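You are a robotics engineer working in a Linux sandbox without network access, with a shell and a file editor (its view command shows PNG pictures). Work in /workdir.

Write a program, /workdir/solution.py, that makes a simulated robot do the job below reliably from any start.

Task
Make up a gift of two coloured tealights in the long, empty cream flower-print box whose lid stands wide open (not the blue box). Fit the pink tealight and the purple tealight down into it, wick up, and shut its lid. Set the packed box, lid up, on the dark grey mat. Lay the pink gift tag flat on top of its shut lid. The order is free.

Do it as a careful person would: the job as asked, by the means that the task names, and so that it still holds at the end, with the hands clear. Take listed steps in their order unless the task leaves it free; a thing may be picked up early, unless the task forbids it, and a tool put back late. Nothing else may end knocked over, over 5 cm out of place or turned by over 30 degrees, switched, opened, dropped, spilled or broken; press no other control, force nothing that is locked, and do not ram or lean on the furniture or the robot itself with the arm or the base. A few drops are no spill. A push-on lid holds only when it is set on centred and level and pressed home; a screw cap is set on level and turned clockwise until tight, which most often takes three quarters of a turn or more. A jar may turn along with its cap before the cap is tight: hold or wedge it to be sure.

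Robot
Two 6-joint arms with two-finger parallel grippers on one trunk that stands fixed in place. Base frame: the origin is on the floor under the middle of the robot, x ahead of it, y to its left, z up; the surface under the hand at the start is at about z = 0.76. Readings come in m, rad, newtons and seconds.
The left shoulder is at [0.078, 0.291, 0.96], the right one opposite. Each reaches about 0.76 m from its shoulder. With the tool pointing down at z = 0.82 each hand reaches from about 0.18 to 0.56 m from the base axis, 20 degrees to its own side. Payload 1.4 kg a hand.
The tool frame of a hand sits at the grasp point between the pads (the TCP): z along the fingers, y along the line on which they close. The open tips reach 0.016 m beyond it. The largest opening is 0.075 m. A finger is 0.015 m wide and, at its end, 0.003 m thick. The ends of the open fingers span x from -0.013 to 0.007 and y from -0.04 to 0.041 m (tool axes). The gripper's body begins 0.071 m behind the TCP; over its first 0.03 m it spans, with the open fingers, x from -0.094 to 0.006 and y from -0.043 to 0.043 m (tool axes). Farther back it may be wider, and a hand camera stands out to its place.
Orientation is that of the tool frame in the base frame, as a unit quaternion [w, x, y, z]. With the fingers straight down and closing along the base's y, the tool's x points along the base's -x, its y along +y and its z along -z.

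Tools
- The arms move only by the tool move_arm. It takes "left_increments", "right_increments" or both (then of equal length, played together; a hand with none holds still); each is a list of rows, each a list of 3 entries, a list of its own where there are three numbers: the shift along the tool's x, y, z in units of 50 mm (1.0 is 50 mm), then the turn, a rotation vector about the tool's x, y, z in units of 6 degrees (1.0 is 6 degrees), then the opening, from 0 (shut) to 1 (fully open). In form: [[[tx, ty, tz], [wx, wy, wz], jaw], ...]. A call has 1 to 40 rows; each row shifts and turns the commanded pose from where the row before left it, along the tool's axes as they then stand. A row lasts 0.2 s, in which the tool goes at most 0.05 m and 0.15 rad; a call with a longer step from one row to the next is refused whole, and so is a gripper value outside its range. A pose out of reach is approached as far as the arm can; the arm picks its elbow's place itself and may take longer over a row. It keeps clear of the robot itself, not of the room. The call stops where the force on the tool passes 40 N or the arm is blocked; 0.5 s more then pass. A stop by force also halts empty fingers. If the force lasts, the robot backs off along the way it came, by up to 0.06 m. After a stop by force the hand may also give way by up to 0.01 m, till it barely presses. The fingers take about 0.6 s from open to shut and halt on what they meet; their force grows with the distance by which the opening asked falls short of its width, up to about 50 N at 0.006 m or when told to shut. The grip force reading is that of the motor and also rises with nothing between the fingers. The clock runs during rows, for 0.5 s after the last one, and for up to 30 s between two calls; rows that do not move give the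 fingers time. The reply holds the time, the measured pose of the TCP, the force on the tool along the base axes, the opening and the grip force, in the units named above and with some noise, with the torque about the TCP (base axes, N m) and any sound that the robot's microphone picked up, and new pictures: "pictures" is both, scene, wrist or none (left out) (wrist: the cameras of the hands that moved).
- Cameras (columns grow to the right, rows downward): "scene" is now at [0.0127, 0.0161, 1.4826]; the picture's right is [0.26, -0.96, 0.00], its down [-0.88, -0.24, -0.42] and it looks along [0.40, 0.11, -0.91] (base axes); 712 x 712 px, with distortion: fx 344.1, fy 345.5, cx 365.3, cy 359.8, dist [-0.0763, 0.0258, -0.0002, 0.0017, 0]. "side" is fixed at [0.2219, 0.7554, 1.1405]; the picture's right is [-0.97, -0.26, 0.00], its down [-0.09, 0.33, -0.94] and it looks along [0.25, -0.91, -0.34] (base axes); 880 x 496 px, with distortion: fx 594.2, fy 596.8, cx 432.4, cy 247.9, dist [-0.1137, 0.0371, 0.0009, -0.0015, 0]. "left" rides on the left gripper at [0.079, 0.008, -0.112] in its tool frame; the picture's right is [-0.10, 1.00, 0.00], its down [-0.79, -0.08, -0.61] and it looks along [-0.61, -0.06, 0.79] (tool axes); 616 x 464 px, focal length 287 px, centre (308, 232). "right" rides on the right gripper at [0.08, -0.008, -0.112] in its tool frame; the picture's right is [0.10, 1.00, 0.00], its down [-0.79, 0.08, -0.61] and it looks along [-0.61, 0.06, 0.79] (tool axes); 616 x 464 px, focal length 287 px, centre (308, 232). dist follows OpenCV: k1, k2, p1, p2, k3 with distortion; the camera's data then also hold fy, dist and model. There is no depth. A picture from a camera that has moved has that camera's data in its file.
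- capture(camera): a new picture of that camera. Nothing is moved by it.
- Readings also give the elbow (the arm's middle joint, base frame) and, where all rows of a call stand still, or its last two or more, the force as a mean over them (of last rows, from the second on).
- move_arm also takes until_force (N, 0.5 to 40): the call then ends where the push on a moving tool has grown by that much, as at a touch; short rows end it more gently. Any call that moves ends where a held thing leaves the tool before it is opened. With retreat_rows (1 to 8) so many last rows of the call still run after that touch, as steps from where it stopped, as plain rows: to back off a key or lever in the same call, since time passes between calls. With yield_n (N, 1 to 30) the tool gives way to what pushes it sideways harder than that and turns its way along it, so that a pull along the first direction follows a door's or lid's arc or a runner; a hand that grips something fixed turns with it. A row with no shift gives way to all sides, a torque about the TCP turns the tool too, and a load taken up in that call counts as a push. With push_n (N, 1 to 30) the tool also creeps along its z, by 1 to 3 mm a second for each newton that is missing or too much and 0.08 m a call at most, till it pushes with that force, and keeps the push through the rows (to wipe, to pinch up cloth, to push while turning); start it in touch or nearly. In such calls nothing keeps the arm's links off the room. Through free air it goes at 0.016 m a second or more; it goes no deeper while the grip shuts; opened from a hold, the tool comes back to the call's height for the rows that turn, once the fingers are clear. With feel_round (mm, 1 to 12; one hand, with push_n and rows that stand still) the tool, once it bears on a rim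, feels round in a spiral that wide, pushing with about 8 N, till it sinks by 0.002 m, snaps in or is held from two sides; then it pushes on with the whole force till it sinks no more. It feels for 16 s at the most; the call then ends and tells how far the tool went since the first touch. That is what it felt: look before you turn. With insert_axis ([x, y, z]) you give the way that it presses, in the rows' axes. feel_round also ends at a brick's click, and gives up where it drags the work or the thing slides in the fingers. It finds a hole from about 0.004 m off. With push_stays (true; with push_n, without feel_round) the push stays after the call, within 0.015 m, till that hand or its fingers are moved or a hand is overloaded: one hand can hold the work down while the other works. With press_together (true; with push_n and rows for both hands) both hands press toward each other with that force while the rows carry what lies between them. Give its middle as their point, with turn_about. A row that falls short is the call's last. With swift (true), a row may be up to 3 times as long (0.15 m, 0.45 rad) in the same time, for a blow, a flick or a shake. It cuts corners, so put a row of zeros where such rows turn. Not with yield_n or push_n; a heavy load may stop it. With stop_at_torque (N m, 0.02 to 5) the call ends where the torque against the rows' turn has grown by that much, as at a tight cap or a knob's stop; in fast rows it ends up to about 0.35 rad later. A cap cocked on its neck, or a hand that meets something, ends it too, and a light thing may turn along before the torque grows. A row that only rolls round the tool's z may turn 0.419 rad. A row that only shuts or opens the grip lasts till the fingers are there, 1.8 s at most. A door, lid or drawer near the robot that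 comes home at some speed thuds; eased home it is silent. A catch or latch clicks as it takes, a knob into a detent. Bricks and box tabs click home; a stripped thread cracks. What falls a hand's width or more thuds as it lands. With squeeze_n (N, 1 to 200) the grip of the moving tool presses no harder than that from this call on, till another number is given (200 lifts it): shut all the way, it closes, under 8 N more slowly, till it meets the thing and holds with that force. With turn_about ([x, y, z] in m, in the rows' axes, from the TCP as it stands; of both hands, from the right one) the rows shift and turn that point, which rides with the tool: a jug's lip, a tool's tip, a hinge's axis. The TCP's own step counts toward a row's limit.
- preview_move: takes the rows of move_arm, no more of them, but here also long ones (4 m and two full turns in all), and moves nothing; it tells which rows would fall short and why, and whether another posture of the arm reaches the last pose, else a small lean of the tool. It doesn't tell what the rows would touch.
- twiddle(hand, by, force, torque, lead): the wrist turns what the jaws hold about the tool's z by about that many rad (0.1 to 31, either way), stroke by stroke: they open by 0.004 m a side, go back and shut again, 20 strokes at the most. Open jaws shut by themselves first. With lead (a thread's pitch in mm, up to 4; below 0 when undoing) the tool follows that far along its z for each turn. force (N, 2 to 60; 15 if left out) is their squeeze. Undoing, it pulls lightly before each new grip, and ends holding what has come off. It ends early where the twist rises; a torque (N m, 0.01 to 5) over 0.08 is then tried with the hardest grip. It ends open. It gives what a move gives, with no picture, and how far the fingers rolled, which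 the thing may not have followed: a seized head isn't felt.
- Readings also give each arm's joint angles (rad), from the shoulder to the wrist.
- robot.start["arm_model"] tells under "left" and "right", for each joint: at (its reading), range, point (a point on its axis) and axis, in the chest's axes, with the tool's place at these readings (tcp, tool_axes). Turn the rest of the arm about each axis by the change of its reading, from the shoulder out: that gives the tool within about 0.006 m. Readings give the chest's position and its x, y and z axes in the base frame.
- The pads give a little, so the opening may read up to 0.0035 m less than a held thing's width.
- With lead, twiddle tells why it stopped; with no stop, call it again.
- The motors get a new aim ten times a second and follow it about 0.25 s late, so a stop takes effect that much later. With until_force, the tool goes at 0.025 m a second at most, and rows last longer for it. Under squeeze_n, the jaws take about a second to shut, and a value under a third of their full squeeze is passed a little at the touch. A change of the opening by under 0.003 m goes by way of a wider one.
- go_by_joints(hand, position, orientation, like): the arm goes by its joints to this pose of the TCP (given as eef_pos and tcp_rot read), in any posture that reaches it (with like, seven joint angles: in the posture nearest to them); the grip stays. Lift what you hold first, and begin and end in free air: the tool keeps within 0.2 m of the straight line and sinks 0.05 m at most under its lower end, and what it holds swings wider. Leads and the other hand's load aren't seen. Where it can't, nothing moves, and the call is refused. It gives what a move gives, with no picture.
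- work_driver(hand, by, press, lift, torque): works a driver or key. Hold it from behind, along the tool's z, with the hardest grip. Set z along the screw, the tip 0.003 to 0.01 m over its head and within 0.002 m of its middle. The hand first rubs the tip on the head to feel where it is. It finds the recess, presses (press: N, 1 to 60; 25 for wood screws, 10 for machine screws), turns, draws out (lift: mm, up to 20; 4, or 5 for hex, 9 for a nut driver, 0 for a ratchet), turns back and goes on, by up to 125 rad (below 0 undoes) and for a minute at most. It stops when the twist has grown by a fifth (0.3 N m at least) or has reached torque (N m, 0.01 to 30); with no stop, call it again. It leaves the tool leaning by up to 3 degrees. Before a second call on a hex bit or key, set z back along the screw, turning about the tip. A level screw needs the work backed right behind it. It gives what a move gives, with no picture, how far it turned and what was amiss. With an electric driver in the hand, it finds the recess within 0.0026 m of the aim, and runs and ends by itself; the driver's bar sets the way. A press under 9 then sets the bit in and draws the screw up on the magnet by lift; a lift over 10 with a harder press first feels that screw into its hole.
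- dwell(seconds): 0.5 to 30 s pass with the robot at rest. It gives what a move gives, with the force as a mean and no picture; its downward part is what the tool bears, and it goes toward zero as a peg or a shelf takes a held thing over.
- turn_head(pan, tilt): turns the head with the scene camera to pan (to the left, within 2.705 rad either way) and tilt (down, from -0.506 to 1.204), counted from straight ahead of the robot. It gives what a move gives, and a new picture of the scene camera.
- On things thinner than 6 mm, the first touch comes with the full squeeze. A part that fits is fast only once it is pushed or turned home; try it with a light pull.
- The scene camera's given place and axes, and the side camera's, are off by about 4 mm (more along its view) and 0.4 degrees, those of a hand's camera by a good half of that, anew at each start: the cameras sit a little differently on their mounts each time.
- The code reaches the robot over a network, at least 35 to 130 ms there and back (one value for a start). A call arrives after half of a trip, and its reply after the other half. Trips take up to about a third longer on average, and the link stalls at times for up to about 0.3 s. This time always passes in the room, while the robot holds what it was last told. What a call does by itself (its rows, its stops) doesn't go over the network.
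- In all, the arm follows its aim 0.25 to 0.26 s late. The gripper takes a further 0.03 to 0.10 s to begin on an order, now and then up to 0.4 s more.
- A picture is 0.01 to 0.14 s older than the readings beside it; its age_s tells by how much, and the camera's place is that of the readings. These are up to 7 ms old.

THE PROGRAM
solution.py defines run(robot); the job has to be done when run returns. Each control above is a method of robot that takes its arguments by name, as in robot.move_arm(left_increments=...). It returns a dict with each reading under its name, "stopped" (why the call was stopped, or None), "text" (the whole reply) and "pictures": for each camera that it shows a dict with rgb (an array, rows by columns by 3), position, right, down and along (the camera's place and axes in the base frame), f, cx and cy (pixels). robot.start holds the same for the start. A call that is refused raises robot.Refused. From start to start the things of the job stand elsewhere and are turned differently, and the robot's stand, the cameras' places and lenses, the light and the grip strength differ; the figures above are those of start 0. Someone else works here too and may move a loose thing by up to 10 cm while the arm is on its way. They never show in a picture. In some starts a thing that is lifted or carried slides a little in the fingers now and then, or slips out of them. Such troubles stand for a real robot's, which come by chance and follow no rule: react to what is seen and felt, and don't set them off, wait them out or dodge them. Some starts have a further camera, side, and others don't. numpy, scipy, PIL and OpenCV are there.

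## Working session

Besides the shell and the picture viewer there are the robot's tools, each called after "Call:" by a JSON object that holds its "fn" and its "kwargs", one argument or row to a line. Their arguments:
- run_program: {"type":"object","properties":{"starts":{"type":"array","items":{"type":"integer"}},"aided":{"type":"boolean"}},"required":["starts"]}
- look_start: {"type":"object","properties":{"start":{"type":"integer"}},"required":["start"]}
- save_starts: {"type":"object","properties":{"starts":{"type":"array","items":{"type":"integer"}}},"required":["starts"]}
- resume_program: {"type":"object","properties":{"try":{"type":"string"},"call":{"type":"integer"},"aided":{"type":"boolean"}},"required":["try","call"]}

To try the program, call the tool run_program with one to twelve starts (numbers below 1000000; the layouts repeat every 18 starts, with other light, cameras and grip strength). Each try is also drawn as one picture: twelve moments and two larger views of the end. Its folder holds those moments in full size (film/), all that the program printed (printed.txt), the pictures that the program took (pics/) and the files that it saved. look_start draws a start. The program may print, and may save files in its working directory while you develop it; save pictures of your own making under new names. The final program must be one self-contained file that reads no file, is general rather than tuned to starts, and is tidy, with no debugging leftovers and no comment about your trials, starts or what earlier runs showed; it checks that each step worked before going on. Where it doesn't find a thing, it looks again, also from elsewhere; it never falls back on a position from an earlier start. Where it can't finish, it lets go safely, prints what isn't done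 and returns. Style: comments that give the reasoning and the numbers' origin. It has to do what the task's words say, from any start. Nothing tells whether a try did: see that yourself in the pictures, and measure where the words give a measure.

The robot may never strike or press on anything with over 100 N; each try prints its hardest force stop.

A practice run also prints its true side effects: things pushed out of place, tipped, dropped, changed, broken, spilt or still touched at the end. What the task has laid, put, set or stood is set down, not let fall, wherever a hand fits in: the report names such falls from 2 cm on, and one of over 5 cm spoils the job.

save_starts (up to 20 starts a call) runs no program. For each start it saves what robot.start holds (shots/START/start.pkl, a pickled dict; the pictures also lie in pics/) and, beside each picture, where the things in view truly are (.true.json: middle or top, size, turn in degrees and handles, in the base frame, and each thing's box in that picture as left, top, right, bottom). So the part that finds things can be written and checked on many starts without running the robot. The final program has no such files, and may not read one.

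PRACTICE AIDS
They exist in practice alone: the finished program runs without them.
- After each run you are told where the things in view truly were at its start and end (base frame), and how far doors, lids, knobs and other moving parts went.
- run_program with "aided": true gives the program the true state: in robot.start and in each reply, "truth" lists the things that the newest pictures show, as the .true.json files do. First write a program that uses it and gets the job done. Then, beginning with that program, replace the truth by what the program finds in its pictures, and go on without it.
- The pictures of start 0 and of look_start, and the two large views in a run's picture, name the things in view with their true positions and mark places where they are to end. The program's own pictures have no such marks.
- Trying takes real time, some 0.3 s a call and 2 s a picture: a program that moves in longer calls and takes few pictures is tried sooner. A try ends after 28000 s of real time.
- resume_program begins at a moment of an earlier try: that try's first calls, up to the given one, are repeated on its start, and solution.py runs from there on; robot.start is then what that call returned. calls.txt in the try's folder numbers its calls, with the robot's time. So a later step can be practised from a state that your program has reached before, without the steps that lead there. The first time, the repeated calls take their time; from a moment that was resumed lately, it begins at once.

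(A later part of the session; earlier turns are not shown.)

```bash
cd /workdir && cat src/b_vision.py
```

```text
# ---------------------------------------------------------------------------------------------
# What the things look like. A thing's frame is at the middle of its foot.
# ---------------------------------------------------------------------------------------------

def lid_frame(angle):
    """In the box's frame. The lid lies along its own y; its flaps hang along -z."""
    return pose(HINGE, X * angle)


def outline(kind, eye, lid):
    """The straight edges of a thing as (from, to, on_lid).

    eye is the camera in the thing's frame. All but the box's edges run anticlockwise as seen
    from above, so that the thing lies to their left.
    """
    if kind in LIGHTS:
        angles = np.linspace(0, 2 * math.pi, 33)
        # Corners a little outside the circle put each chord's middle on it.
        radius = WAX_RADIUS / math.cos(math.pi / 32)
        ring = [(radius * math.cos(a), radius * math.sin(a), LIGHT_HEIGHT) for a in angles]
        return [(a, b, False) for a, b in zip(ring, ring[1:])]
    rim = BOX[0] - WALL, BOX[1] - WALL, BOX[2]      # along the middle of the card
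    length, width, height = {"mat": MAT, "tag": TAG, "box": rim if lid else SHUT_BOX}[kind]
    corners = np.array([(1, -1, 0), (1, 1, 0), (-1, 1, 0), (-1, -1, 0)]) * (length / 2, width / 2, 0)
    edges = []
    for a, b in zip(corners, np.roll(corners, -1, axis=0)):
        along = (b - a) / np.linalg.norm(b - a)
        side_seen = (eye - a) @ np.cross(along, Z) > 0
        # A wall's foot counts where it shows 0.01 rad, or three pixels, apart from the rim.
        foot_seen = (eye - a) @ np.cross(along, Z) * height > 0.01 * (eye @ eye)
        if kind == "mat":                       # dark all over, so only its silhouette shows
            rise = 0.0004 if side_seen else height - 0.0004     # its edges are a little rounded
            edges.append((a + Z * rise, b + Z * rise, False))
        elif kind == "tag":                     # two of its corners are clipped by 12 mm
            edges.append((a + along * 0.013 + Z * height, b - along * 0.013 + Z * height, False))
        else:
            fold = lid > 0 and along[0] > 0.5
            if not (fold and side_seen):        # from behind, the fold is too faint
                rise = Z * (HINGE[2] if fold else height)
                edges.append((a + rise, b + rise, False))
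            if foot_seen:
                out = np.cross(along, Z) * (BOX[1] - width) / 2
                edges.append((a + out, b + out, False))
    if kind == "box" and lid:
        end = length / 2
        edges += [((-end, LID_WIDTH, 0), (end, LID_WIDTH, 0), True),
                  ((end, 0, 0), (end, LID_WIDTH, 0), True), ((-end, 0, 0), (-end, LID_WIDTH, 0), True)]
        if apply(inverse(lid_frame(lid)), eye)[2] > -FLAP:      # else the flap is cream on cream
            edges.append(((0.008 - end, LID_WIDTH - WALL, -FLAP), (end - 0.008, LID_WIDTH - WALL, -FLAP), True))
    return edges


def sample_edges(edges, spacing):
    """Points along edges, the edges' directions there, and which points ride on the lid."""
    points, directions, on_lid = [], [], []
    for a, b, moves in edges:
        a, b = np.array(a, float), np.array(b, float)
        length = np.linalg.norm(b - a)
        count = max(1, round(length / spacing))
        points += [a + (b - a) * (i + 0.5) / count for i in range(count)]
        directions += [(b - a) / length] * count
        on_lid += [moves] * count
    return np.array(points), np.array(directions), np.array(on_lid)


def with_lid(points, on_lid, angle):
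    return np.where(on_lid[:, None], apply(lid_frame(angle), points), points)


def thing_points(kind, lid):
    """Points round a thing's foot and along its upper edges."""
    points, _, on_lid = sample_edges(outline(kind, Z, lid), 0.01)
    return np.vstack([with_lid(points, on_lid, lid), points[~on_lid] * (1, 1, 0)])


def blocks(kind, lid):
    """A thing as solid blocks (frame, half sizes), for telling what hides what."""
    if kind in LIGHTS:      # three narrow blocks, turned against each other, stand for the disc
        half = (LIGHT_RADIUS, LIGHT_RADIUS / 2, LIGHT_HEIGHT / 2)
        return [(pose(Z * half[2], Z * a * DEG), half) for a in (0, 60, 120)]
    if kind != "box":       # the tag counts as 5 mm thick, so that it hides what it lies on
        half = np.array(MAT if kind == "mat" else (*TAG[:2], 0.005)) / 2
        return [(pose(Z * half[2]), half)]
    a, b, c, thin = (BOX[0] - WALL) / 2, (BOX[1] - WALL) / 2, BOX[2] / 2, 1e-4
    result = [(pose(), (a, b, thin)),
              (lid_frame(lid) @ pose(Y * LID_WIDTH / 2), (a, LID_WIDTH / 2, thin)),
              (lid_frame(lid) @ pose((0, LID_WIDTH - WALL, -FLAP / 2)), (a, thin, FLAP / 2))]
    for sign in (1, -1):
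        result += [(pose((0, sign * b, c)), (a, thin, c)), (pose((sign * a, 0, c)), (thin, b, c)),
                   (lid_frame(lid) @ pose((sign * (a - WALL), 0.021, -FLAP / 2)), (thin, 0.016, FLAP / 2))]
    return result


def behind(frame, half, eye, points):
    """Which points a block hides from the eye. A point on the block's near face is not hidden."""
    eye, points = apply(inverse(frame), eye), apply(inverse(frame), points)
    rays = points - eye + 1e-12
    crossings = np.stack([(-np.array(half) - eye) / rays, (np.array(half) - eye) / rays])
    enter, leave = crossings.min(axis=0).max(axis=1), crossings.max(axis=0).min(axis=1)
    return (enter < leave) & (enter > 0) & ((1 - enter) * np.linalg.norm(rays, axis=1) > 0.003)


def finger_outline(opening):
    """The silhouette of both fingertips in the tool's frame, as the hand's camera shows it."""
    edges = []
    for sign in (1, -1):
        corners = [(x, sign * (opening / 2 + y), z) for x, y, z in FINGER_CORNERS][::sign]
        edges += [(a, b, False) for a, b in zip(corners, corners[1:])]
    return edges


def ramp(value, zero, one):
    return np.clip((value - zero) / (one - zero), 0, 1)


class View:
    """One picture, with the arm's joint readings and opening if a hand's camera took it."""

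    def __init__(self, camera, picture, q=None, opening=None):
        self.camera, self.q, self.opening = camera, q, opening
        self.given = np.eye(4)
        self.given[:3] = np.column_stack([picture[k] for k in ("right", "down", "along", "position")])
        self.focal = np.array([picture["f"], picture.get("fy", picture["f"])])
        self.centre = np.array([picture["cx"], picture["cy"]]) - 0.5    # to pixel middles
        self.lens = picture.get("dist", np.zeros(5))
        self.rgb = cv2.GaussianBlur(np.asarray(picture["rgb"], np.float32), (0, 0), 0.7)
        self.clear = np.ones(self.rgb.shape[:2], np.float32)
        if q is not None:
            self.hide_gripper()
        self.weigh_colours()

    def hide_gripper(self):
        """The fingers and the body, traced in the hand's picture with a margin of some pixels."""
        half = self.opening / FULL_OPENING
        for sign in (1, -1):
            finger = [(76 * half - 18, 174), (76 * half + 22, 174), (160 * half + 110, 300),
                      (160 * half + 110, 464), (60 * half - 22, 464)]
            cv2.fillPoly(self.clear, [np.int32([(308 + sign * u, v) for u, v in finger])], 0)
        self.clear[310:, 80:540] = 0

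    def weigh_colours(self):
        """Log brightness, redness and blueness against the white desk.

        That takes out each camera's exposure and cast. The desk is what is bright, and of that
        the less blue part, since the grid pad is lavender.
        """
        logs = np.log(self.rgb + 6)
        planes = np.dstack([logs.mean(axis=2), logs[..., 0] - logs[..., 1], logs[..., 2] - logs[..., 1]])
        x, y = np.meshgrid(np.arange(0.15, 0.75, 0.008), np.arange(-0.55, 0.55, 0.008))
        pixels = self.project(self.given, np.column_stack([x.ravel(), y.ravel(), x.ravel() * 0 + TABLE]))
        desk = self.pick(planes, pixels)[self.pick(self.clear, pixels) > 0.99]
        if len(desk) < 50:
            desk = planes[::4, ::4].reshape(-1, 3)
        desk = desk[desk[:, 0] >= np.percentile(desk[:, 0], 55)]
        white = np.median(desk[:, 0]), np.median(desk[:, 1]), np.percentile(desk[:, 2], 35)
        self.bright, self.red, self.blue = np.moveaxis(planes - np.float32(white), 2, 0)
        # The desk's red at the top of its range leaves no room for anything redder.
        self.burnt = white[0] + (2 * white[1] - white[2]) / 3 > math.log(250 + 6)

    def project(self, camera_pose, points):
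        local = apply(inverse(camera_pose), points)
        flat = local[..., :2] / np.maximum(local[..., 2:], 1e-3)
        x, y = flat[..., 0], flat[..., 1]
        k1, k2, p1, p2, k3 = self.lens
        r2 = np.minimum(x * x + y * y, 4)       # the lens model holds only within the picture
        scale = 1 + r2 * (k1 + r2 * (k2 + r2 * k3)) + 2 * (p1 * y + p2 * x)
        return np.stack([x * scale + p2 * r2, y * scale + p1 * r2], axis=-1) * self.focal + self.centre

    @staticmethod
    def pick(image, pixels):
        """The image's values at these pixels; 0 outside it."""
        grid = np.float32(np.clip(pixels, -9, 9999))
        values = cv2.remap(image, grid.reshape(-1, grid.shape[-2], 2), None, cv2.INTER_LINEAR)
        return values.reshape(grid.shape[:-1] + image.shape[2:])

    def likeness(self, kind):
        """From 0 to 1, how well each pixel has the thing's colour.

        Measured (bright, red, blue): mat (-0.8, -0.06, 0.05), pink wax (0, 0.14, 0.08), tag
        (0, 0.19, 0.08), purple wax (-0.15, 0.03, 0.16), the box's flap (-0.16, 0.03, -0.04).
        Not wanted: grid pad (0, -0.02, 0.05), peach paper (-0.1, 0.09, -0.07), and the pink ink
        pad, which is far redder. Shade darkens the wax and deepens its colour.
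        """
        bright, red, blue = self.bright, self.red, self.blue
        if kind == "mat":
            like = (ramp(bright, -0.4, -0.55) * ramp(bright, -1.6, -1.3) * ramp(blue - red, 0, 0.04)
                    * ramp(red, -0.25, -0.17))
        elif kind == "purple":
            like = ramp(blue, 0.07, 0.11) * ramp(red, -0.04, -0.01) * ramp(blue - red, 0.02, 0.06)
        elif kind == "box":
            like = (ramp(red - blue, 0.02, 0.06) * ramp(red - blue, 0.25, 0.18) * ramp(red, -0.03, 0)
                    * ramp(bright, -0.65, -0.45))
        else:
            like = (ramp(red, 0.05, 0.09) * ramp(red, 0.45, 0.35) * ramp(blue, -0.03, 0.01)
                    * ramp(red - blue, -0.03, 0.01))
            # Overexposed, pink is white with a little green missing.
            like = np.maximum(like, ramp(self.rgb[..., 0], 244, 251) * ramp(np.minimum(red, blue), 0.015, 0.03)
                              * ramp(red, 0.45, 0.35))
        return np.float32(like * (1 if kind == "mat" else ramp(bright, -1.3, -1.0)) * self.clear)

    def flowers(self, pixels, step):
        """From 0 to 1, how well a grid of pixels step apart shows small spots on bright card."""
        window = (2 * round(0.007 / step) + 1,) * 2         # a flower is up to 12 mm across
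        paleness = self.pick(self.bright - np.hypot(self.red, self.blue), pixels)
        ground = cv2.morphologyEx(paleness, cv2.MORPH_CLOSE, np.ones(window))
        spots = cv2.blur(np.minimum(ground - paleness, 0.2), window)
        return np.float32(ramp(spots, 0.025, 0.05) * ramp(ground, -0.25, -0.15) * self.pick(self.clear, pixels))

    def room(self, camera_pose, points):
        """How far each point lies from whatever is not plain white desk: an edge, a colour, the pad."""
        step, corner = 0.003, np.array([0, -0.6])
        cells = corner + np.dstack(np.meshgrid(np.arange(250), np.arange(400))) * step
        pixels = self.project(camera_pose, np.dstack([cells, np.full(cells.shape[:2], TABLE)]))
        bright, red, blue, clear = (cv2.blur(self.pick(plane, pixels), (2, 2))
                                    for plane in (self.bright, self.red, self.blue, self.clear))
        plain = (bright > -0.4) & (np.hypot(*np.gradient(bright)) < 0.03) & (np.hypot(red, blue) < 0.045)
        room = cv2.distanceTransform(np.uint8(plain & (clear > 0.99)), cv2.DIST_L2, 5) * step
        return self.pick(room, (points[..., :2] - corner) / step)

    def find_edges(self, kind, pixels, normals, reach):
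        """How far along each normal the best edge lies, within reach pixels; NaN if there is none.

        The normals point into the thing, which is darker, redder or bluer than what is round it.
        The box is seen against all sorts of things, so there any change of colour counts.
        """
        steps = np.arange(-reach - 1, reach + 1.01, 0.25)
        lines = pixels[:, None] + steps[None, :, None] * normals[:, None]
        # Each picture is scaled so that a slope of 1 a pixel is well over its grain.
        if kind == "box":
            image = np.dstack([self.bright / 0.05, self.red / 0.04, self.blue / 0.04])
        elif kind in ("mat", "fingers"):
            image = self.rgb.mean(axis=2) / -10
        else:
            image = (self.blue if kind == "purple" else self.red) / 0.012
        sideways = normals[:, None, ::-1] * (1, -1)
        profile = np.mean([self.pick(image, lines + sideways * k) for k in (-1.5, 0, 1.5)], axis=0)
        slope = profile[:, 4:] - profile[:, :-4]
        if kind == "box":
            slope = np.linalg.norm(slope, axis=2)
        peak = (slope[:, 1:-1] >= slope[:, :-2]) & (slope[:, 1:-1] > slope[:, 2:])
        steps, slope, rows = steps[3:-3], slope[:, 1:-1] * peak, np.arange(len(pixels))
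        expected, width = np.zeros(len(pixels)), reach + 1
        if reach > 6:       # from afar, the whole outline first slides to where it meets most edges
            slides = np.mgrid[-reach:reach, -reach:reach].reshape(2, -1).T
            slides = slides[np.hypot(*slides.T) < reach - 1]
            meets = np.clip(slope, 0, 2) * (self.pick(self.clear, lines[:, 3:-3]) if kind == "mat" else 1)
            meets = cv2.dilate(meets, np.ones((1, 11 + 2 * (reach // 8))))  # an outline so far off is also warped
            score = meets[rows, np.int32((slides @ normals.T - steps[0]) * 4)].mean(axis=1)
            slide = slides[(score * (1 - 0.2 * (slides ** 2).sum(axis=1) / reach ** 2)).argmax()]
            expected, width = normals @ slide, 4
        slope = slope * (np.abs(steps - expected[:, None]) < width)
        best = (slope * (1 - 0.5 * ((steps - expected[:, None]) / width) ** 2)).argmax(axis=1)
        return np.where(slope[rows, best] > 1, steps[best], np.nan)


def search(view, camera_pose, kind, centre, reach, foot, lid, heading=None):
    """The three likeliest places (score, pose) of an upright thing within reach of centre.

    If a heading is given, the thing is turned by 45 degrees from it at most.

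    The picture is laid out flat at the heights of the thing's template points; the template is
    then tried at every cell and heading. Coloured things are that colour inside and not round
    about. The box is its long edges, and a flap of plain cream card, which no other box has.
< truncated lines 264-314 >
...(size, size), np.float32)
        for (x, y, z), what, weight in template:
            key = round(z, 3), what
            if key not in maps:
                colour, (gx, gy) = layer(key[0])
                if what:    # a clean edge changes by 0.08 a cell or more across and not along
                    across, along = np.abs(gy * cos - gx * sin), np.abs(gx * cos + gy * sin)
                    colour = np.clip((across - along if what == 1 else along - across) / 0.08, 0, 1)
                maps[key] = colour
            i, j = pad + round((x * cos - y * sin) / step), pad + round((x * sin + y * cos) / step)
            score += weight * maps[key][i:i + size, j:j + size]
        best_heading[score > best] = heading
        best = np.maximum(best, score)
    best[cells[pad:-pad, pad:-pad, 0] < CHEST_PLATE[0]] = -1        # the plate is as dark as the mat
    found = []
    for _ in range(3):
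        i, j = np.unravel_index(best.argmax(), best.shape)
        found.append((float(best[i, j]), pose((*cells[i + pad, j + pad], foot), Z * best_heading[i, j])))
        cv2.circle(best, (int(j), int(i)), round(0.008 / step if kind == "box" else 0.02 / step), -1, -1)
    return found


# ---------------------------------------------------------------------------------------------
# The filter: the arms' errors, the cameras' mounts and the things' poses in one state
# ---------------------------------------------------------------------------------------------

# Spreads before anything is seen. Arm: six joint offsets (the tool is "2 to 6 degrees" off), the
# shoulder's shift and tilt, the sag of three joints under the arm's weight, and a last shift and
# turn for the play in the gears, which holds only near one posture.
ARM_SPREAD = [0.03] * 6 + [0.006] * 3 + [0.015] * 2 + [0.012] * 3 + [0.0012] * 3 + [0.005] * 3
PLAY = slice(14, 20)
HAND_MOUNT_SPREAD = [0.002, 0.002, 0.003] + [0.003] * 3
MOUNT_SPREAD = {"scene": [0.004, 0.004, 0.006] + [0.007] * 3,
                "left": HAND_MOUNT_SPREAD, "right": HAND_MOUNT_SPREAD}

Fit = namedtuple("Fit", "world support seen surprise")


class World:
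    """What is believed. A thing's state is a small shift and turn from its anchor, and a lid angle."""

    def __init__(self, lid=LID_OPEN):
        parts = {("arm", side): ARM_SPREAD for side in SIDES}
        parts.update({("mount", camera): spread for camera, spread in MOUNT_SPREAD.items()})
        parts.update({name: [0] * 7 for name in THINGS})
        parts["swell"] = [1]        # of a whole outline in one picture, in standard deviations
        self.index, start = {}, 0
        for key, spread in parts.items():
            self.index[key] = np.arange(start, start + len(spread))
            start += len(spread)
        self.state = np.zeros(start)
        self.state[self.index["box"][6]] = lid      # it is exactly 0 once the lid has caught
        self.cov = np.diag(np.concatenate(list(parts.values())) ** 2)
        self.anchor = {}        # in the base frame; for a held thing in its holder's tool frame
        self.holder = {}
        self.last_q = {}

    def fork(self):
        return copy.deepcopy(self)

    def part(self, key):
        return self.state[self.index[key]]

    def reset(self, key, values, spread):
        index = self.index[key]
        self.state[index] = values
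        self.cov[index], self.cov[:, index] = 0, 0
        self.cov[index, index] = spread ** 2

    # ----- arms and cameras

    def joint_errors(self, side, q):
        """Offsets, and sag in proportion to each joint's lever (0.3 m counts as one)."""
        errors = self.part(("arm", side))
        hand = 0.17 * math.sin(q[1] + q[2] + q[3])
        forearm = hand + FOREARM * math.sin(q[1] + q[2] - FOREARM_BEND)
        levers = np.array([forearm + UPPER_ARM * math.sin(q[1]) - 0.35, forearm - 0.2, hand]) / 0.3
        return errors[:6] + np.concatenate([[0], errors[11:14] * levers, [0, 0]])

    def shoulder_error(self, side):
        errors = self.part(("arm", side))
        return pose(shoulder(side) + errors[6:9], (*errors[9:11], 0)) @ pose(-shoulder(side))

    def play(self, side):
        errors = self.part(("arm", side))[PLAY]
        return pose(errors[:3], errors[3:])

    def tool(self, side, q):
        """Where the tool truly is at these readings."""
        return self.shoulder_error(side) @ forward(side, q + self.joint_errors(side, q)) @ self.play(side)

    def readings(self, side, tool):
        """The readings at which the tool truly has this pose, and the reach to spare."""
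        q, spare = backward(side, inverse(self.shoulder_error(side)) @ tool @ inverse(self.play(side)))
        return q - self.joint_errors(side, q - self.joint_errors(side, q)), spare

    def camera(self, view):
        errors = self.part(("mount", view.camera))
        frame = view.given
        if view.q is not None:
            frame = self.tool(view.camera, view.q) @ inverse(forward(view.camera, view.q)) @ frame
        return frame @ pose(errors[:3], errors[3:])

    def note_posture(self, side, q):
        """The play is forgotten as the joints move on: most of it within half a radian."""
        keep = math.exp(-np.linalg.norm(q - self.last_q.get(side, q)) / 0.4)
        index = self.index["arm", side][PLAY]
        self.state[index] *= keep
        self.cov[index] *= keep
        self.cov[:, index] *= keep
        self.cov[index, index] += (1 - keep ** 2) * np.array(ARM_SPREAD[PLAY]) ** 2
        self.last_q[side] = q

    def set_lid(self, angle):
        index = self.index["box"][6]
        self.state[index], self.cov[index], self.cov[:, index] = angle, 0, 0
        self.cov[index, index] = 0.1 ** 2 * (angle != 0)

    def let_lid_swing(self):
        """An open lid sways by some degrees at the lightest touch."""
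        index = self.index["box"][6]
        self.cov[index, index] += 0.04 ** 2 * (self.lid != 0)

    # ----- things

    def put(self, name, frame, spread, lid=None, holder=None):
        """Believe a thing to be at frame, give or take spread (shift, turn and lid, in its axes)."""
        lid = self.lid if lid is None else lid
        free = [1] * 5 + [name not in LIGHTS, name == "box" and lid != 0]
        self.reset(name, [0] * 6 + [lid], np.array(spread) * free)
        self.anchor[name] = frame
        self.holder[name] = holder

    def forget(self, name):
        self.anchor.pop(name, None)
        self.holder.pop(name, None)

    @property
    def lid(self):
        return self.part("box")[6]

    def hold(self, name):
        """A thing's pose in the frame of its anchor's parent: the base, or the tool that holds it."""
        state = self.part(name)
        return self.anchor[name] @ pose(state[:3], state[3:6])

    def thing(self, name):
        side = self.holder[name]
        return self.hold(name) if side is None else self.tool(side, self.last_q[side]) @ self.hold(name)

    def gap(self, points, skip=None):
        """The least distance from these points to a thing that lies on the desk.

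        An open lid gives way at a touch, so it counts as standing at its stop.
        """
        least, lid = 1.0, LID_STOP if self.lid > 100 * DEG else self.lid
        for name in self.anchor:
            if name != skip and self.holder[name] is None:
                local = apply(inverse(self.thing(name)), points)
                if np.linalg.norm(local, axis=1).min() < 0.15:      # no thing is so large
                    for frame, half in blocks(name, lid):
                        outside = np.maximum(np.abs(apply(inverse(frame), local)) - half, 0)
                        least = min(least, np.linalg.norm(outside, axis=1).min())
        return least

    def resting(self, name, place):
        """How a thing comes to lie at a place: on the lowest plane that clears what is under it.

        The grid pad is not mapped, so the desk counts as half way up to it.
        """
        level = pose((*place[:2, 3], TABLE), Z * yaw_of(place))
        if name == "mat":
            return level
        size = {"box": BOX, "tag": TAG}.get(name, [1.8 * LIGHT_RADIUS] * 3)     # a square of the disc's area
        foot = np.mgrid[-0.5:0.5:25j, -0.5:0.5:25j, :1].reshape(3, -1).T * size
        heights = np.full(len(foot), PAD / 2)
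        for other, size in [("mat", MAT)] + [("box", SHUT_BOX)] * (name == "tag" and not self.lid):
            if other in self.anchor:        # an overlap of 3 mm may be no more than an error
                frame = self.thing(other)
                over = np.abs(apply(inverse(frame) @ level, foot)[:, :2]) < np.array(size[:2]) / 2 - 0.003
                heights[over.all(axis=1)] = frame[2, 3] + size[2] - TABLE
        slopes = np.mgrid[-20:21, -20:21].reshape(2, -1).T * 0.04
        middles = (heights - slopes @ foot[:, :2].T).max(axis=1)
        best = (middles + 0.002 * np.hypot(*slopes.T)).argmin()     # of equals, the most level
        return level @ pose(Z * middles[best], np.cross((*np.arctan(slopes[best]), 0), Z))

    def supposing(self, name, place):
        """A copy of the belief in which a thing lies roughly at this place."""
        world, frame = self.fork(), self.resting(name, place)
        slant = tilt_of(frame)      # what leans on an edge may well have slid down it
        height, tilt = (0.0005, 0.004) if name == "mat" else (0.003 + 0.01 * slant, 0.03 + 0.4 * slant)
        world.put(name, frame, (0.02, 0.02, height, tilt, tilt, 0.2, 0.1))
        return world

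    def hidden(self, view, points, name):
        """Which of these points of one thing lie outside the picture or behind something."""
        camera = self.camera(view)
        result = view.pick(view.clear, view.project(camera, points)) < 0.99
        if name in LIGHTS and self.holder[name] == view.camera:
            result[:] = False       # it lies between the pads, as does the camera
        result |= behind(pose(Z * (CHEST_PLATE[2] - 0.03)), (*CHEST_PLATE[:2], 0.035), camera[:3, 3], points)
        for other in self.anchor:
            if other != name or name == "box":
                for frame, half in blocks(other, self.lid):
                    grown = np.array(half) + (0 if other == name else (0.002, 0.002, 0))
                    result |= behind(self.thing(other) @ frame, grown, camera[:3, 3], points)
        return result

    def fit(self, view, name, reaches):
        """Pull a copy of the belief onto a thing's edges (an iterated Kalman update).

        reaches are the ever shorter distances, in pixels, within which edges are sought. The
        result tells the share of the expected edge points that were found, how many those were,
        and how far the belief had to bend (squared, in standard deviations).
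        """
        world = self.fork()
        active = [self.index["swell"], self.index["mount", view.camera]]
        if name != "fingers":
            active.append(self.index[name])
            if view.q is not None and self.holder[name] is None:
                active.append(self.index["arm", view.camera])
        active = np.concatenate(active)
        active = active[self.cov[active, active] > 0]

        def frame():
            return world.tool(view.camera, view.q) if name == "fingers" else world.thing(name)

        def pixels(points, on_lid):
            local = with_lid(points + outward * world.part("swell"), on_lid, world.lid)
            return view.project(world.camera(view), apply(frame(), local))

        eye = apply(inverse(frame()), world.camera(view)[:3, 3])
        if name == "fingers":
            points, directions, on_lid = sample_edges(finger_outline(view.opening), 0.0015)
        else:
            points, directions, on_lid = sample_edges(outline(name, eye, world.lid), 0.004)
            seen = ~world.hidden(view, apply(frame(), with_lid(points, on_lid, world.lid)), name)
            points, directions, on_lid = points[seen], directions[seen], on_lid[seen]
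        # Blur moves a coloured outline in or out by half a pixel; a tealight's rim, which may or
        # may not mirror the wax, by 0.4 mm more.
        pixel = np.linalg.norm(eye) / view.focal[0]
        swell = 0 if name in ("box", "fingers") else pixel / 2 + 0.0004 * (name in LIGHTS)
        outward = np.cross(directions, Z) * swell
        if len(points) < 10:
            return Fit(self, 0.0, len(points), 0.0)
        # Neighbouring points share their errors: all of them together count as some eight
        # measurements of 0.35 pixels each.
        variance = 0.35 ** 2 * len(points) / 8
        prior = self.cov[np.ix_(active, active)]
        for reach in reaches:
            here = pixels(points, on_lid)
            tangents = pixels(points + directions * 1e-4, on_lid) - here
            normals = tangents[:, ::-1] * (1, -1) / np.linalg.norm(tangents, axis=1)[:, None]
            gaps = view.find_edges(name, here, normals, reach)
            found = np.isfinite(gaps)
            targets = here + normals * np.nan_to_num(gaps)[:, None]
            slopes = np.zeros((len(points), len(active)))
            for column, k in enumerate(active):
                world.state[k] += 1e-4
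                slopes[:, column] = ((pixels(points, on_lid) - here) * normals).sum(axis=1) / 1e-4
                world.state[k] -= 1e-4
            aims = np.nan_to_num(gaps) + slopes @ (world.state - self.state)[active]
            misses = np.nan_to_num(gaps)
            for scale in (reach, reach / 2, reach / 3):     # stray edges lose their weight
                weights = found / variance / (1 + (misses / max(scale, 0.8)) ** 2) ** 2
                information = slopes.T @ (slopes * weights[:, None])
                system = np.eye(len(active)) + information @ prior
                pull = np.linalg.solve(system, slopes.T @ (weights * aims))
                misses = aims - slopes @ prior @ pull
            world.state = self.state + self.cov[:, active] @ pull
            world.state[self.index["box"][6]] = min(world.lid, LID_STOP)
        world.cov = self.cov - self.cov[:, active] @ np.linalg.solve(system, information) @ self.cov[active]
        world.cov = (world.cov + world.cov.T) / 2
        misses = ((targets - pixels(points, on_lid)) * normals).sum(axis=1)
        met = found & (np.abs(misses) < max(1.3, 0.0013 / pixel))     # the card has two edges 1 mm apart
        world.reset("swell", 0, 1)
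        return Fit(world, met.mean(), len(points), pull @ prior @ pull)

    def blur(self, view, name):
        """By how many pixels a thing's middle may be off in this view (one standard deviation)."""
        active = np.flatnonzero(self.cov.diagonal() > 0)

        def middle():
            return view.project(self.camera(view), self.thing(name)[:3, 3])

        here, slopes = middle(), np.zeros((2, len(self.state)))
        for k in active:
            self.state[k] += 1e-4
            slopes[:, k] = (middle() - here) / 1e-4
            self.state[k] -= 1e-4
        return math.sqrt(np.trace(slopes @ self.cov @ slopes.T))
```

```bash
cd /workdir && sed -n 256,322p src/b_vision.py; cat src/c_motion.py
```

```text
def search(view, camera_pose, kind, centre, reach, foot, lid, heading=None):
    """The three likeliest places (score, pose) of an upright thing within reach of centre.

    If a heading is given, the thing is turned by 45 degrees from it at most.

    The picture is laid out flat at the heights of the thing's template points; the template is
    then tried at every cell and heading. Coloured things are that colour inside and not round
    about. The box is its long edges, and a flap of plain cream card, which no other box has.
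    """
    step, margin = (0.0025 if reach > 0.2 else 0.0015), 0.11
    pad = round(margin / step)
    size = 2 * round(reach / step) + 1
    ticks = (np.arange(size + 2 * pad) - pad - size // 2) * step
    cells = np.dstack(np.meshgrid(centre[0] + ticks, centre[1] + ticks, indexing="ij"))
    like, layers = view.likeness(kind), {}

    def layer(height):
        if height not in layers:
            pixels = view.project(camera_pose, np.dstack([cells, np.full(cells.shape[:2], foot + height)]))
            grey = cv2.GaussianBlur(view.pick(view.bright, pixels), (0, 0), 0.6)
            seen = cv2.erode(view.pick(view.clear, pixels), np.ones((5, 5)))
            colour = view.flowers(pixels, step) if kind == "box" and not lid else view.pick(like, pixels)
            if kind in LIGHTS:      # the tag's end, cut off by a finger or the frame, must not pass for a disc
                colour = np.maximum(colour, 0.5 * (1 - view.pick(view.clear, pixels)))
            layers[height] = colour, [g * seen for g in np.gradient(grey)]
        return layers[height]

    template = []       # point, what counts there (0: colour, 1: edge along x, 2: along y), weight
    if kind == "box" and lid:
        end, side, tip = BOX[0] / 2, BOX[1] / 2, apply(lid_frame(lid), Y * LID_WIDTH)
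        flap = apply(lid_frame(lid), (0, LID_WIDTH, -FLAP))
        for x in np.linspace(-0.072, 0.072, 10):
            template += [(point + X * x, 1, 0.015) for point in (Y * side + Z * BOX[2], tip, flap)]
            template += [(X * x + HINGE, 1, 0.005), (X * x + (tip + flap) / 2, 0, 0.02)]
        for x in (-end, end):
            template += [((x, y, BOX[2]), 2, 0.03) for y in (-0.01, 0.002, 0.014)]
            template += [(X * x + (tip + flap) / 2, 2, 0.06), (X * x * 1.15 + (tip + flap) / 2, 0, -0.06)]
            template += [(point + X * x * 1.15, 1, -0.03) for point in (Y * side + Z * BOX[2], tip)]
        headings = np.arange(0, 360, 3) * DEG
    elif kind in LIGHTS:
        for a in np.arange(12) * 30 * DEG:
            template += [((r * math.cos(a), r * math.sin(a), LIGHT_HEIGHT), 0, weight / 12)
                         for r, weight in ((0.007, 0.4), (0.0135, 0.6), (0.025, -1.3))]
        headings = [0.0]
    else:
        length, width, height = {"mat": MAT, "tag": TAG, "box": SHUT_BOX}[kind]
        for grow, weight in ((-0.016, 0.35), (-0.005, 0.65), (0.006, -1.0)):
            corners = np.array([(1, -1), (1, 1), (-1, 1), (-1, -1)]) * (length / 2 + grow, width / 2 + grow)
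            corners = np.column_stack([corners, [height] * 4])
            ring = sample_edges([(a, b, False) for a, b in zip(corners, np.roll(corners, -1, axis=0))], 0.02)[0]
            template += [(point, 0, weight / len(ring)) for point in ring]
        headings = np.arange(0, 180, 4) * DEG
    if heading is not None and kind in ("mat", "box"):
        headings = heading + np.arange(-45, 46, 3) * DEG

    best, best_heading = np.full((size, size), -1, np.float32), np.zeros((size, size))
    for heading in headings:
        cos, sin, maps = math.cos(heading), math.sin(heading), {}
        score = np.zeros((size, size), np.float32)
        for (x, y, z), what, weight in template:
            key = round(z, 3), what
            if key not in maps:
                colour, (gx, gy) = layer(key[0])
                if what:    # a clean edge changes by 0.08 a cell or more across and not along
                    across, along = np.abs(gy * cos - gx * sin), np.abs(gx * cos + gy * sin)
                    colour = np.clip((across - along if what == 1 else along - across) / 0.08, 0, 1)
                maps[key] = colour

# ---------------------------------------------------------------------------------------------
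# Moving one arm
# ---------------------------------------------------------------------------------------------

class Setback(Exception):
    """A step did not go as planned. The hands are freed and the desk is looked at afresh."""


class Arm:
    """Drives an arm along joint readings, ahead of its friction."""

    # By how much each joint trails its command, measured by moving it to and fro.
    FRICTION = np.array([0.003, 0.012, 0.009, 0.006, 0.005, 0.005])

    def __init__(self, robot, side):
        self.robot, self.side = robot, side
        self.read(robot.start)
        self.command = self.q
        self.jaw = 1.0
        self.heard = ""
        self.lost = False

    def read(self, reply):
        self.q = backward(self.side, read_pose(reply, self.side))[0]
        self.opening = reply[self.side + "_grip_width"]

    def send(self, rows, aim=None, **options):
        """Friction and sag leave the tool up to 0.01 m from its aim; farther off, it is held up."""
        reply = self.robot.move_arm(**{self.side + "_increments": rows}, **options)
        self.read(reply)
        self.heard += str(reply.get("heard", ""))
        miss = np.eye(4) if aim is None else inverse(aim) @ forward(self.side, self.q)
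        if reply["stopped"] or np.linalg.norm(miss[:3, 3]) > 0.022 or np.linalg.norm(turn_of(miss)) > 6 * DEG:
            self.command = self.q
            self.lost = "left the tool" in str(reply["stopped"])
            if not reply["stopped"]:
                # Going to where it stands resets the command, as a stop does. It is refused
                # only at the arm's limits, where the robot has done that itself.
                with contextlib.suppress(self.robot.Refused):
                    self.robot.go_by_joints(hand=self.side, position=reply[self.side + "_eef_pos"],
                                            orientation=reply[self.side + "_tcp_rot"],
                                            like=reply[self.side + "_joint angles"])
            raise Setback(f"the {self.side} arm stopped: {reply['stopped'] or 'it fell short'}")
        return reply

    def grip(self, opening, **options):
        """Five still rows give the jaws the second that they take under a squeeze."""
        self.jaw = float(min(opening / FULL_OPENING, 1))
        self.send([[[0, 0, 0], [0, 0, 0], self.jaw]] * 5, **options)

    def follow(self, path, pressing=False):
        """Each joint's command leads it by three quarters of its friction, which never overshoots."""
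        limit = 1.2 * self.FRICTION
        lead, stuck = np.clip(self.command - self.q, -limit, limit), self.q
        rows, last = [], forward(self.side, self.command)
        for q in path:
            way = np.sign(q - stuck) * (np.abs(q - stuck) > 0.0025)
            lead = np.where(way, way * np.maximum(0.75 * self.FRICTION, way * lead), lead)
            stuck = np.where(way, q, stuck)
            for tool in between(last, forward(self.side, q + lead), 0.048):
                step, last = inverse(last) @ tool, tool
                rows.append([(step[:3, 3] / 0.05).tolist(), (turn_of(step) / (6 * DEG)).tolist(), self.jaw])
                if len(rows) == 40:
                    self.send(rows, last)
                    rows = []
        if rows:
            self.send(rows, last)
        self.command = path[-1] + lead
        if not pressing:    # in free air, half of what is missing is taken for sag and not for friction
            self.command = self.q + np.clip((self.command - self.q + lead) / 2, -limit, limit)


# ---------------------------------------------------------------------------------------------
# Choosing a hand, a grip and a place
# ---------------------------------------------------------------------------------------------

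# tool: the tool's pose in the thing's frame. The jaws come at opening, hold width and let go
# to release. press is how far the tips are driven on into the desk.
Grip = namedtuple("Grip", "tool opening width release squeeze press cost")
# place: the thing's pose in its parent's frame (None: the base). approach: the shift from there
# to where the hand first stops and looks.
Goal = namedtuple("Goal", "parent place approach cost")

LOOK_HEIGHT = 0.06      # over a grasp, the whole thing shows between and before the fingers
NEAR_HEIGHT = 0.022     # over a grasp or a goal, nothing touches yet
LANDING = 0.034         # tealights at this distance from the box's middle leave room for the fingers
INSERT_TILT = 28 * DEG


def grips_for(name, lid):
    """A lean gives reach; the costs prefer the leans at which the hand is farthest from trouble."""
    if name in LIGHTS:      # at half its height, so that the tips stay off the box's floor
        return [Grip(hand_pose((0.004 * math.tan(lean * DEG), 0, 0.007), 0, lean * DEG),
                     0.054, 2 * LIGHT_RADIUS, 0.0465, 12, 0, ((lean - 15) / 30) ** 2)
                for lean in range(0, 41, 5)]
    if name == "tag":       # 1 mm thick: the tips must sweep the desk, nearly flat on it
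        return [Grip(hand_pose((x, 0, 0.0054 * math.sin(lean * DEG)), 0, lean * DEG), 0.066, TAG[1], 0.062,
                     10, 0.004, (lean / 10) ** 2 + (x / 0.025) ** 2)
                for x in (-0.018, 0, 0.018) for lean in (0, 5, 10)]
    if not lid:
        return [Grip(hand_pose((x, 0, 0.007), yaw, lean * DEG), 0.062, BOX[1], 0.056, 10, 0, (x / 0.06) ** 2)
                for x in (-0.06, 0, 0.06) for yaw in (0, math.pi) for lean in (0, 15, 30)]
    # The open box is pinched by an end wall, farther from the lid the more the hand leans.
    return [Grip(hand_pose((end * (BOX[0] - WALL) / 2, lean * 0.00016, 0.007), 90 * DEG, lean * DEG),
                 0.021, WALL, 0.018, 20, 0, ((lean - 15) / 25) ** 2)
            for end in (1, -1) for lean in range(5, 36, 5)]


def turns_for(name):
    """The turns about its own upright that leave a thing the same."""
    step = 15 if name in LIGHTS else 180 if name == "tag" else 360
    return [pose(turn=Z * angle * DEG) for angle in range(0, 360, step)]


def light_goals(landings, rises):
    """A tealight has 1 mm of play a side, less than the arm's error.

    Tilted along the box, its round low edge enters first and centres it between the walls.
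    It is let go 3 mm over the floor, or a little higher where the lower finger needs that, and
    settles some 18 mm beyond that edge. Turned by +90 degrees, the hand has its camera behind
    the lid, which then hides the opening.
    """
    return [Goal("box", pose((x - high * 0.018, 0.001, 0.004 + rise), -Y * high * INSERT_TILT)
                 @ pose(X * high * LIGHT_RADIUS, Z * turn * DEG), Z * 0.033,
                 200 * rise + 2 * (turn > 0))
            for x in landings for high in (1, -1) for turn in (90, -90) for rise in rises]


def tag_goals():
    """Best along the lid, with the fingers passing down on both sides of the box; else across it."""
    return [Goal("box", pose((x, 0, HINGE[2]), Z * turn * DEG), Z * 0.035, (x / 0.02) ** 2 + (turn % 180 > 0))
            for x in (-0.015, 0, 0.015) for turn in (0, 90, 180, 270)]


def place_of(world, goal):
    """A goal's place in the base frame, and the shift to its approach."""
    parent = np.eye(4) if goal.parent is None else world.thing(goal.parent)
    return parent @ goal.place, parent[:3, :3] @ goal.approach


def strain(world, side, *tools):
    """How near these poses come to the arm's limits; infinite where one is too near for corrections."""
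    worst = 0
    for tool in tools:
        q, spare = world.readings(side, tool)
        room = min((q - JOINT_LOW).min(), (JOINT_HIGH - q).min())
        gap = body_gap(side, q) if spare > 0.006 and room > 0.06 else 0
        if gap < 0.012:
            return math.inf
        worst = max(worst, 0.008 / spare + 0.06 / room + 0.008 / gap)
    return worst


def best_way(world, side, name, ways, opening):
    """Of the ways (tool, shift to its approach, cost, label) the least cost and its label.

    The fingers had better keep well off whatever else is there. A plan must leave them 1.5 mm,
    of which the real hold may use up 1 mm.
    """
    least_gap = 0.0005 if world.holder[name] else 0.0015
    ranked = [(cost + strain(world, side, tool, shifted(tool, approach)), k)
              for k, (tool, approach, cost, _) in enumerate(ways)]
    best = math.inf, None
    for cost, k in sorted(ranked):
        if cost >= best[0]:
            break
        gap = world.gap(apply(ways[k][0], hand_points(opening)), skip=name)
        if gap > least_gap and cost + 0.003 / gap < best[0]:
            best = cost + 0.003 / gap, ways[k][3]
    return best


def best_take(world, side, name, grip):
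    """The cost, and the tool's pose in the thing's frame. Tips that sweep may touch what it lies on."""
    place = world.thing(name)
    place = shifted(place, Z * grip.press * (1 + 2 * tilt_of(place)))
    return best_way(world, side, name, [(place @ turn @ grip.tool, Z * LOOK_HEIGHT, grip.cost, turn @ grip.tool)
                                        for turn in turns_for(name)], grip.opening)


def best_put(world, side, name, grip, goals):
    """The cost, and the goal. Tips that sweep the desk may also touch what the thing is put on."""
    places = [place_of(world, goal) for goal in goals]
    return best_way(world, side, name, [(shifted(place @ grip.tool, Z * grip.press), approach, goal.cost, goal)
                                        for goal, (place, approach) in zip(goals, places)], grip.release)


def takes_for(world, name):
    """Every (cost, side, grip, tool in the thing's frame) by which a thing can be taken."""
    options = [(side, grip, best_take(world, side, name, grip))
               for side in SIDES for grip in grips_for(name, world.lid)]
    return [(cost, side, grip, tool) for side, grip, (cost, tool) in options if cost < math.inf]


def best_carry(world, name, takes, goals):
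    """The least cost of taking a thing and putting it at one of the goals, and that take."""
    best = math.inf, None
    for take in sorted(takes, key=lambda take: take[0]):
        if take[0] < best[0]:
            cost = take[0] + best_put(world, take[1], name, take[2], goals)[0]
            if cost < best[0]:
                best = cost, take
    return best


# Where one fingertip of the wide open hand goes to shut the lid: forward and up from the hinge. It
# comes down behind the lid's stop, follows the lid round at 26 mm and presses 4 mm into its top.
LID_PATH = np.array([(0, -40, 60), (0, -40, 14), (0, -29, 14), (0, -14, 23), (0, 0, 26), (0, 13, 23),
                     (0, 22, 15), (0, 26, 8), (0, 27, 3), (0, 27, -3)]) * 0.001


def best_lid_hand(world):
    """The cost, the side, and the tool's pose in the box's frame with that fingertip at the hinge."""
    box, best = world.thing("box"), (math.inf, None, None)
    for side, x, yaw, lean in itertools.product(SIDES, (0, -0.03, 0.03), (0, math.pi), (5, 15, 25)):
        tool = hand_pose(HINGE + (x, FULL_OPENING / 2, 0.0054 * math.sin(lean * DEG)), yaw, lean * DEG)
        cost = (strain(world, side, *(box @ shifted(tool, LID_PATH[k]) for k in (0, 1, -1)))
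                + (x / 0.05) ** 2 + (lean / 40) ** 2)
        if cost < best[0]:
            best = cost, side, tool
    return best


def mat_goals(mat):
    """Every heading on the mat's middle, or up to 18 mm farther from the chest if that is near."""
    offsets = (0, 0.009, 0.018) if mat[0, 3] < CHEST_PLATE[0] + 0.11 else (0,)
    return [Goal("mat", inverse(mat) @ pose(mat[:3, 3] + (offset, 0, MAT[2]), Z * heading),
                 (offset, 0, 0.03) @ mat[:3, :3], 50 * offset)
            for offset in offsets for heading in np.arange(0, 360, 15) * DEG]


def box_goals(world, goals, loose):
    """Those of the box's goals where the work that remains can be done, with its cost added.

    A loose thing that no one hand can both take and put needs a stop on the way, which counts
    as much as a very awkward pose.
    """
    free_takes = {name: takes_for(world, name) for name in loose}
    points, result = thing_points("box", world.lid and LID_STOP), []
    for goal in goals:
        future, place = world.fork(), place_of(world, goal)[0]
        future.forget("mat")
        if min(future.gap(apply(place, points), skip="box"), plate_gap(apply(place, points))) < 0.008:
            continue
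        future = world.fork()
        future.put("box", place, [0] * 7)
        cost = goal.cost + (best_lid_hand(future)[0] if world.lid else 0)
        for name in loose:
            if cost < math.inf:
                future.put("box", place, [0] * 7, lid=0 if name == "tag" else world.lid)
                places = tag_goals() if name == "tag" else light_goals((LANDING, -LANDING), [0])
                crowded = distance(world.thing(name), place) < 0.17     # the box may be in the way
                takes = takes_for(future, name) if crowded else free_takes[name]
                direct = best_carry(future, name, takes, places)[0]
                anyhow = [(4, side, grip, None) for side in SIDES for grip in grips_for(name, 0)[::2]]
                cost += direct if direct < math.inf else best_carry(future, name, anyhow, places)[0]
        if cost < math.inf:
            result.append(goal._replace(cost=cost))
    return result


def viewpoints(world, side, point, height):
    """(joint readings, tool) from which the hand's camera has a point before the fingers."""
    found = []
    for yaw, lean, away in itertools.product(range(-150, 181, 30), (-10, 5, 20, 35), (0.09, 0.13, 0.2)):
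        # That ray lies 25 degrees over the camera's axis, clear of the fingers.
        tool = hand_pose(point, yaw * DEG, lean * DEG) @ pose((0.22 * away - 0.052, 0, TIP - away))
        x, _, z = apply(tool, hand_points(FULL_OPENING)).min(axis=0)
        if x > CHEST_PLATE[0] and z > TABLE + height and strain(world, side, tool) < 1:
            found.append((world.readings(side, tool)[0], tool))
    return found
```

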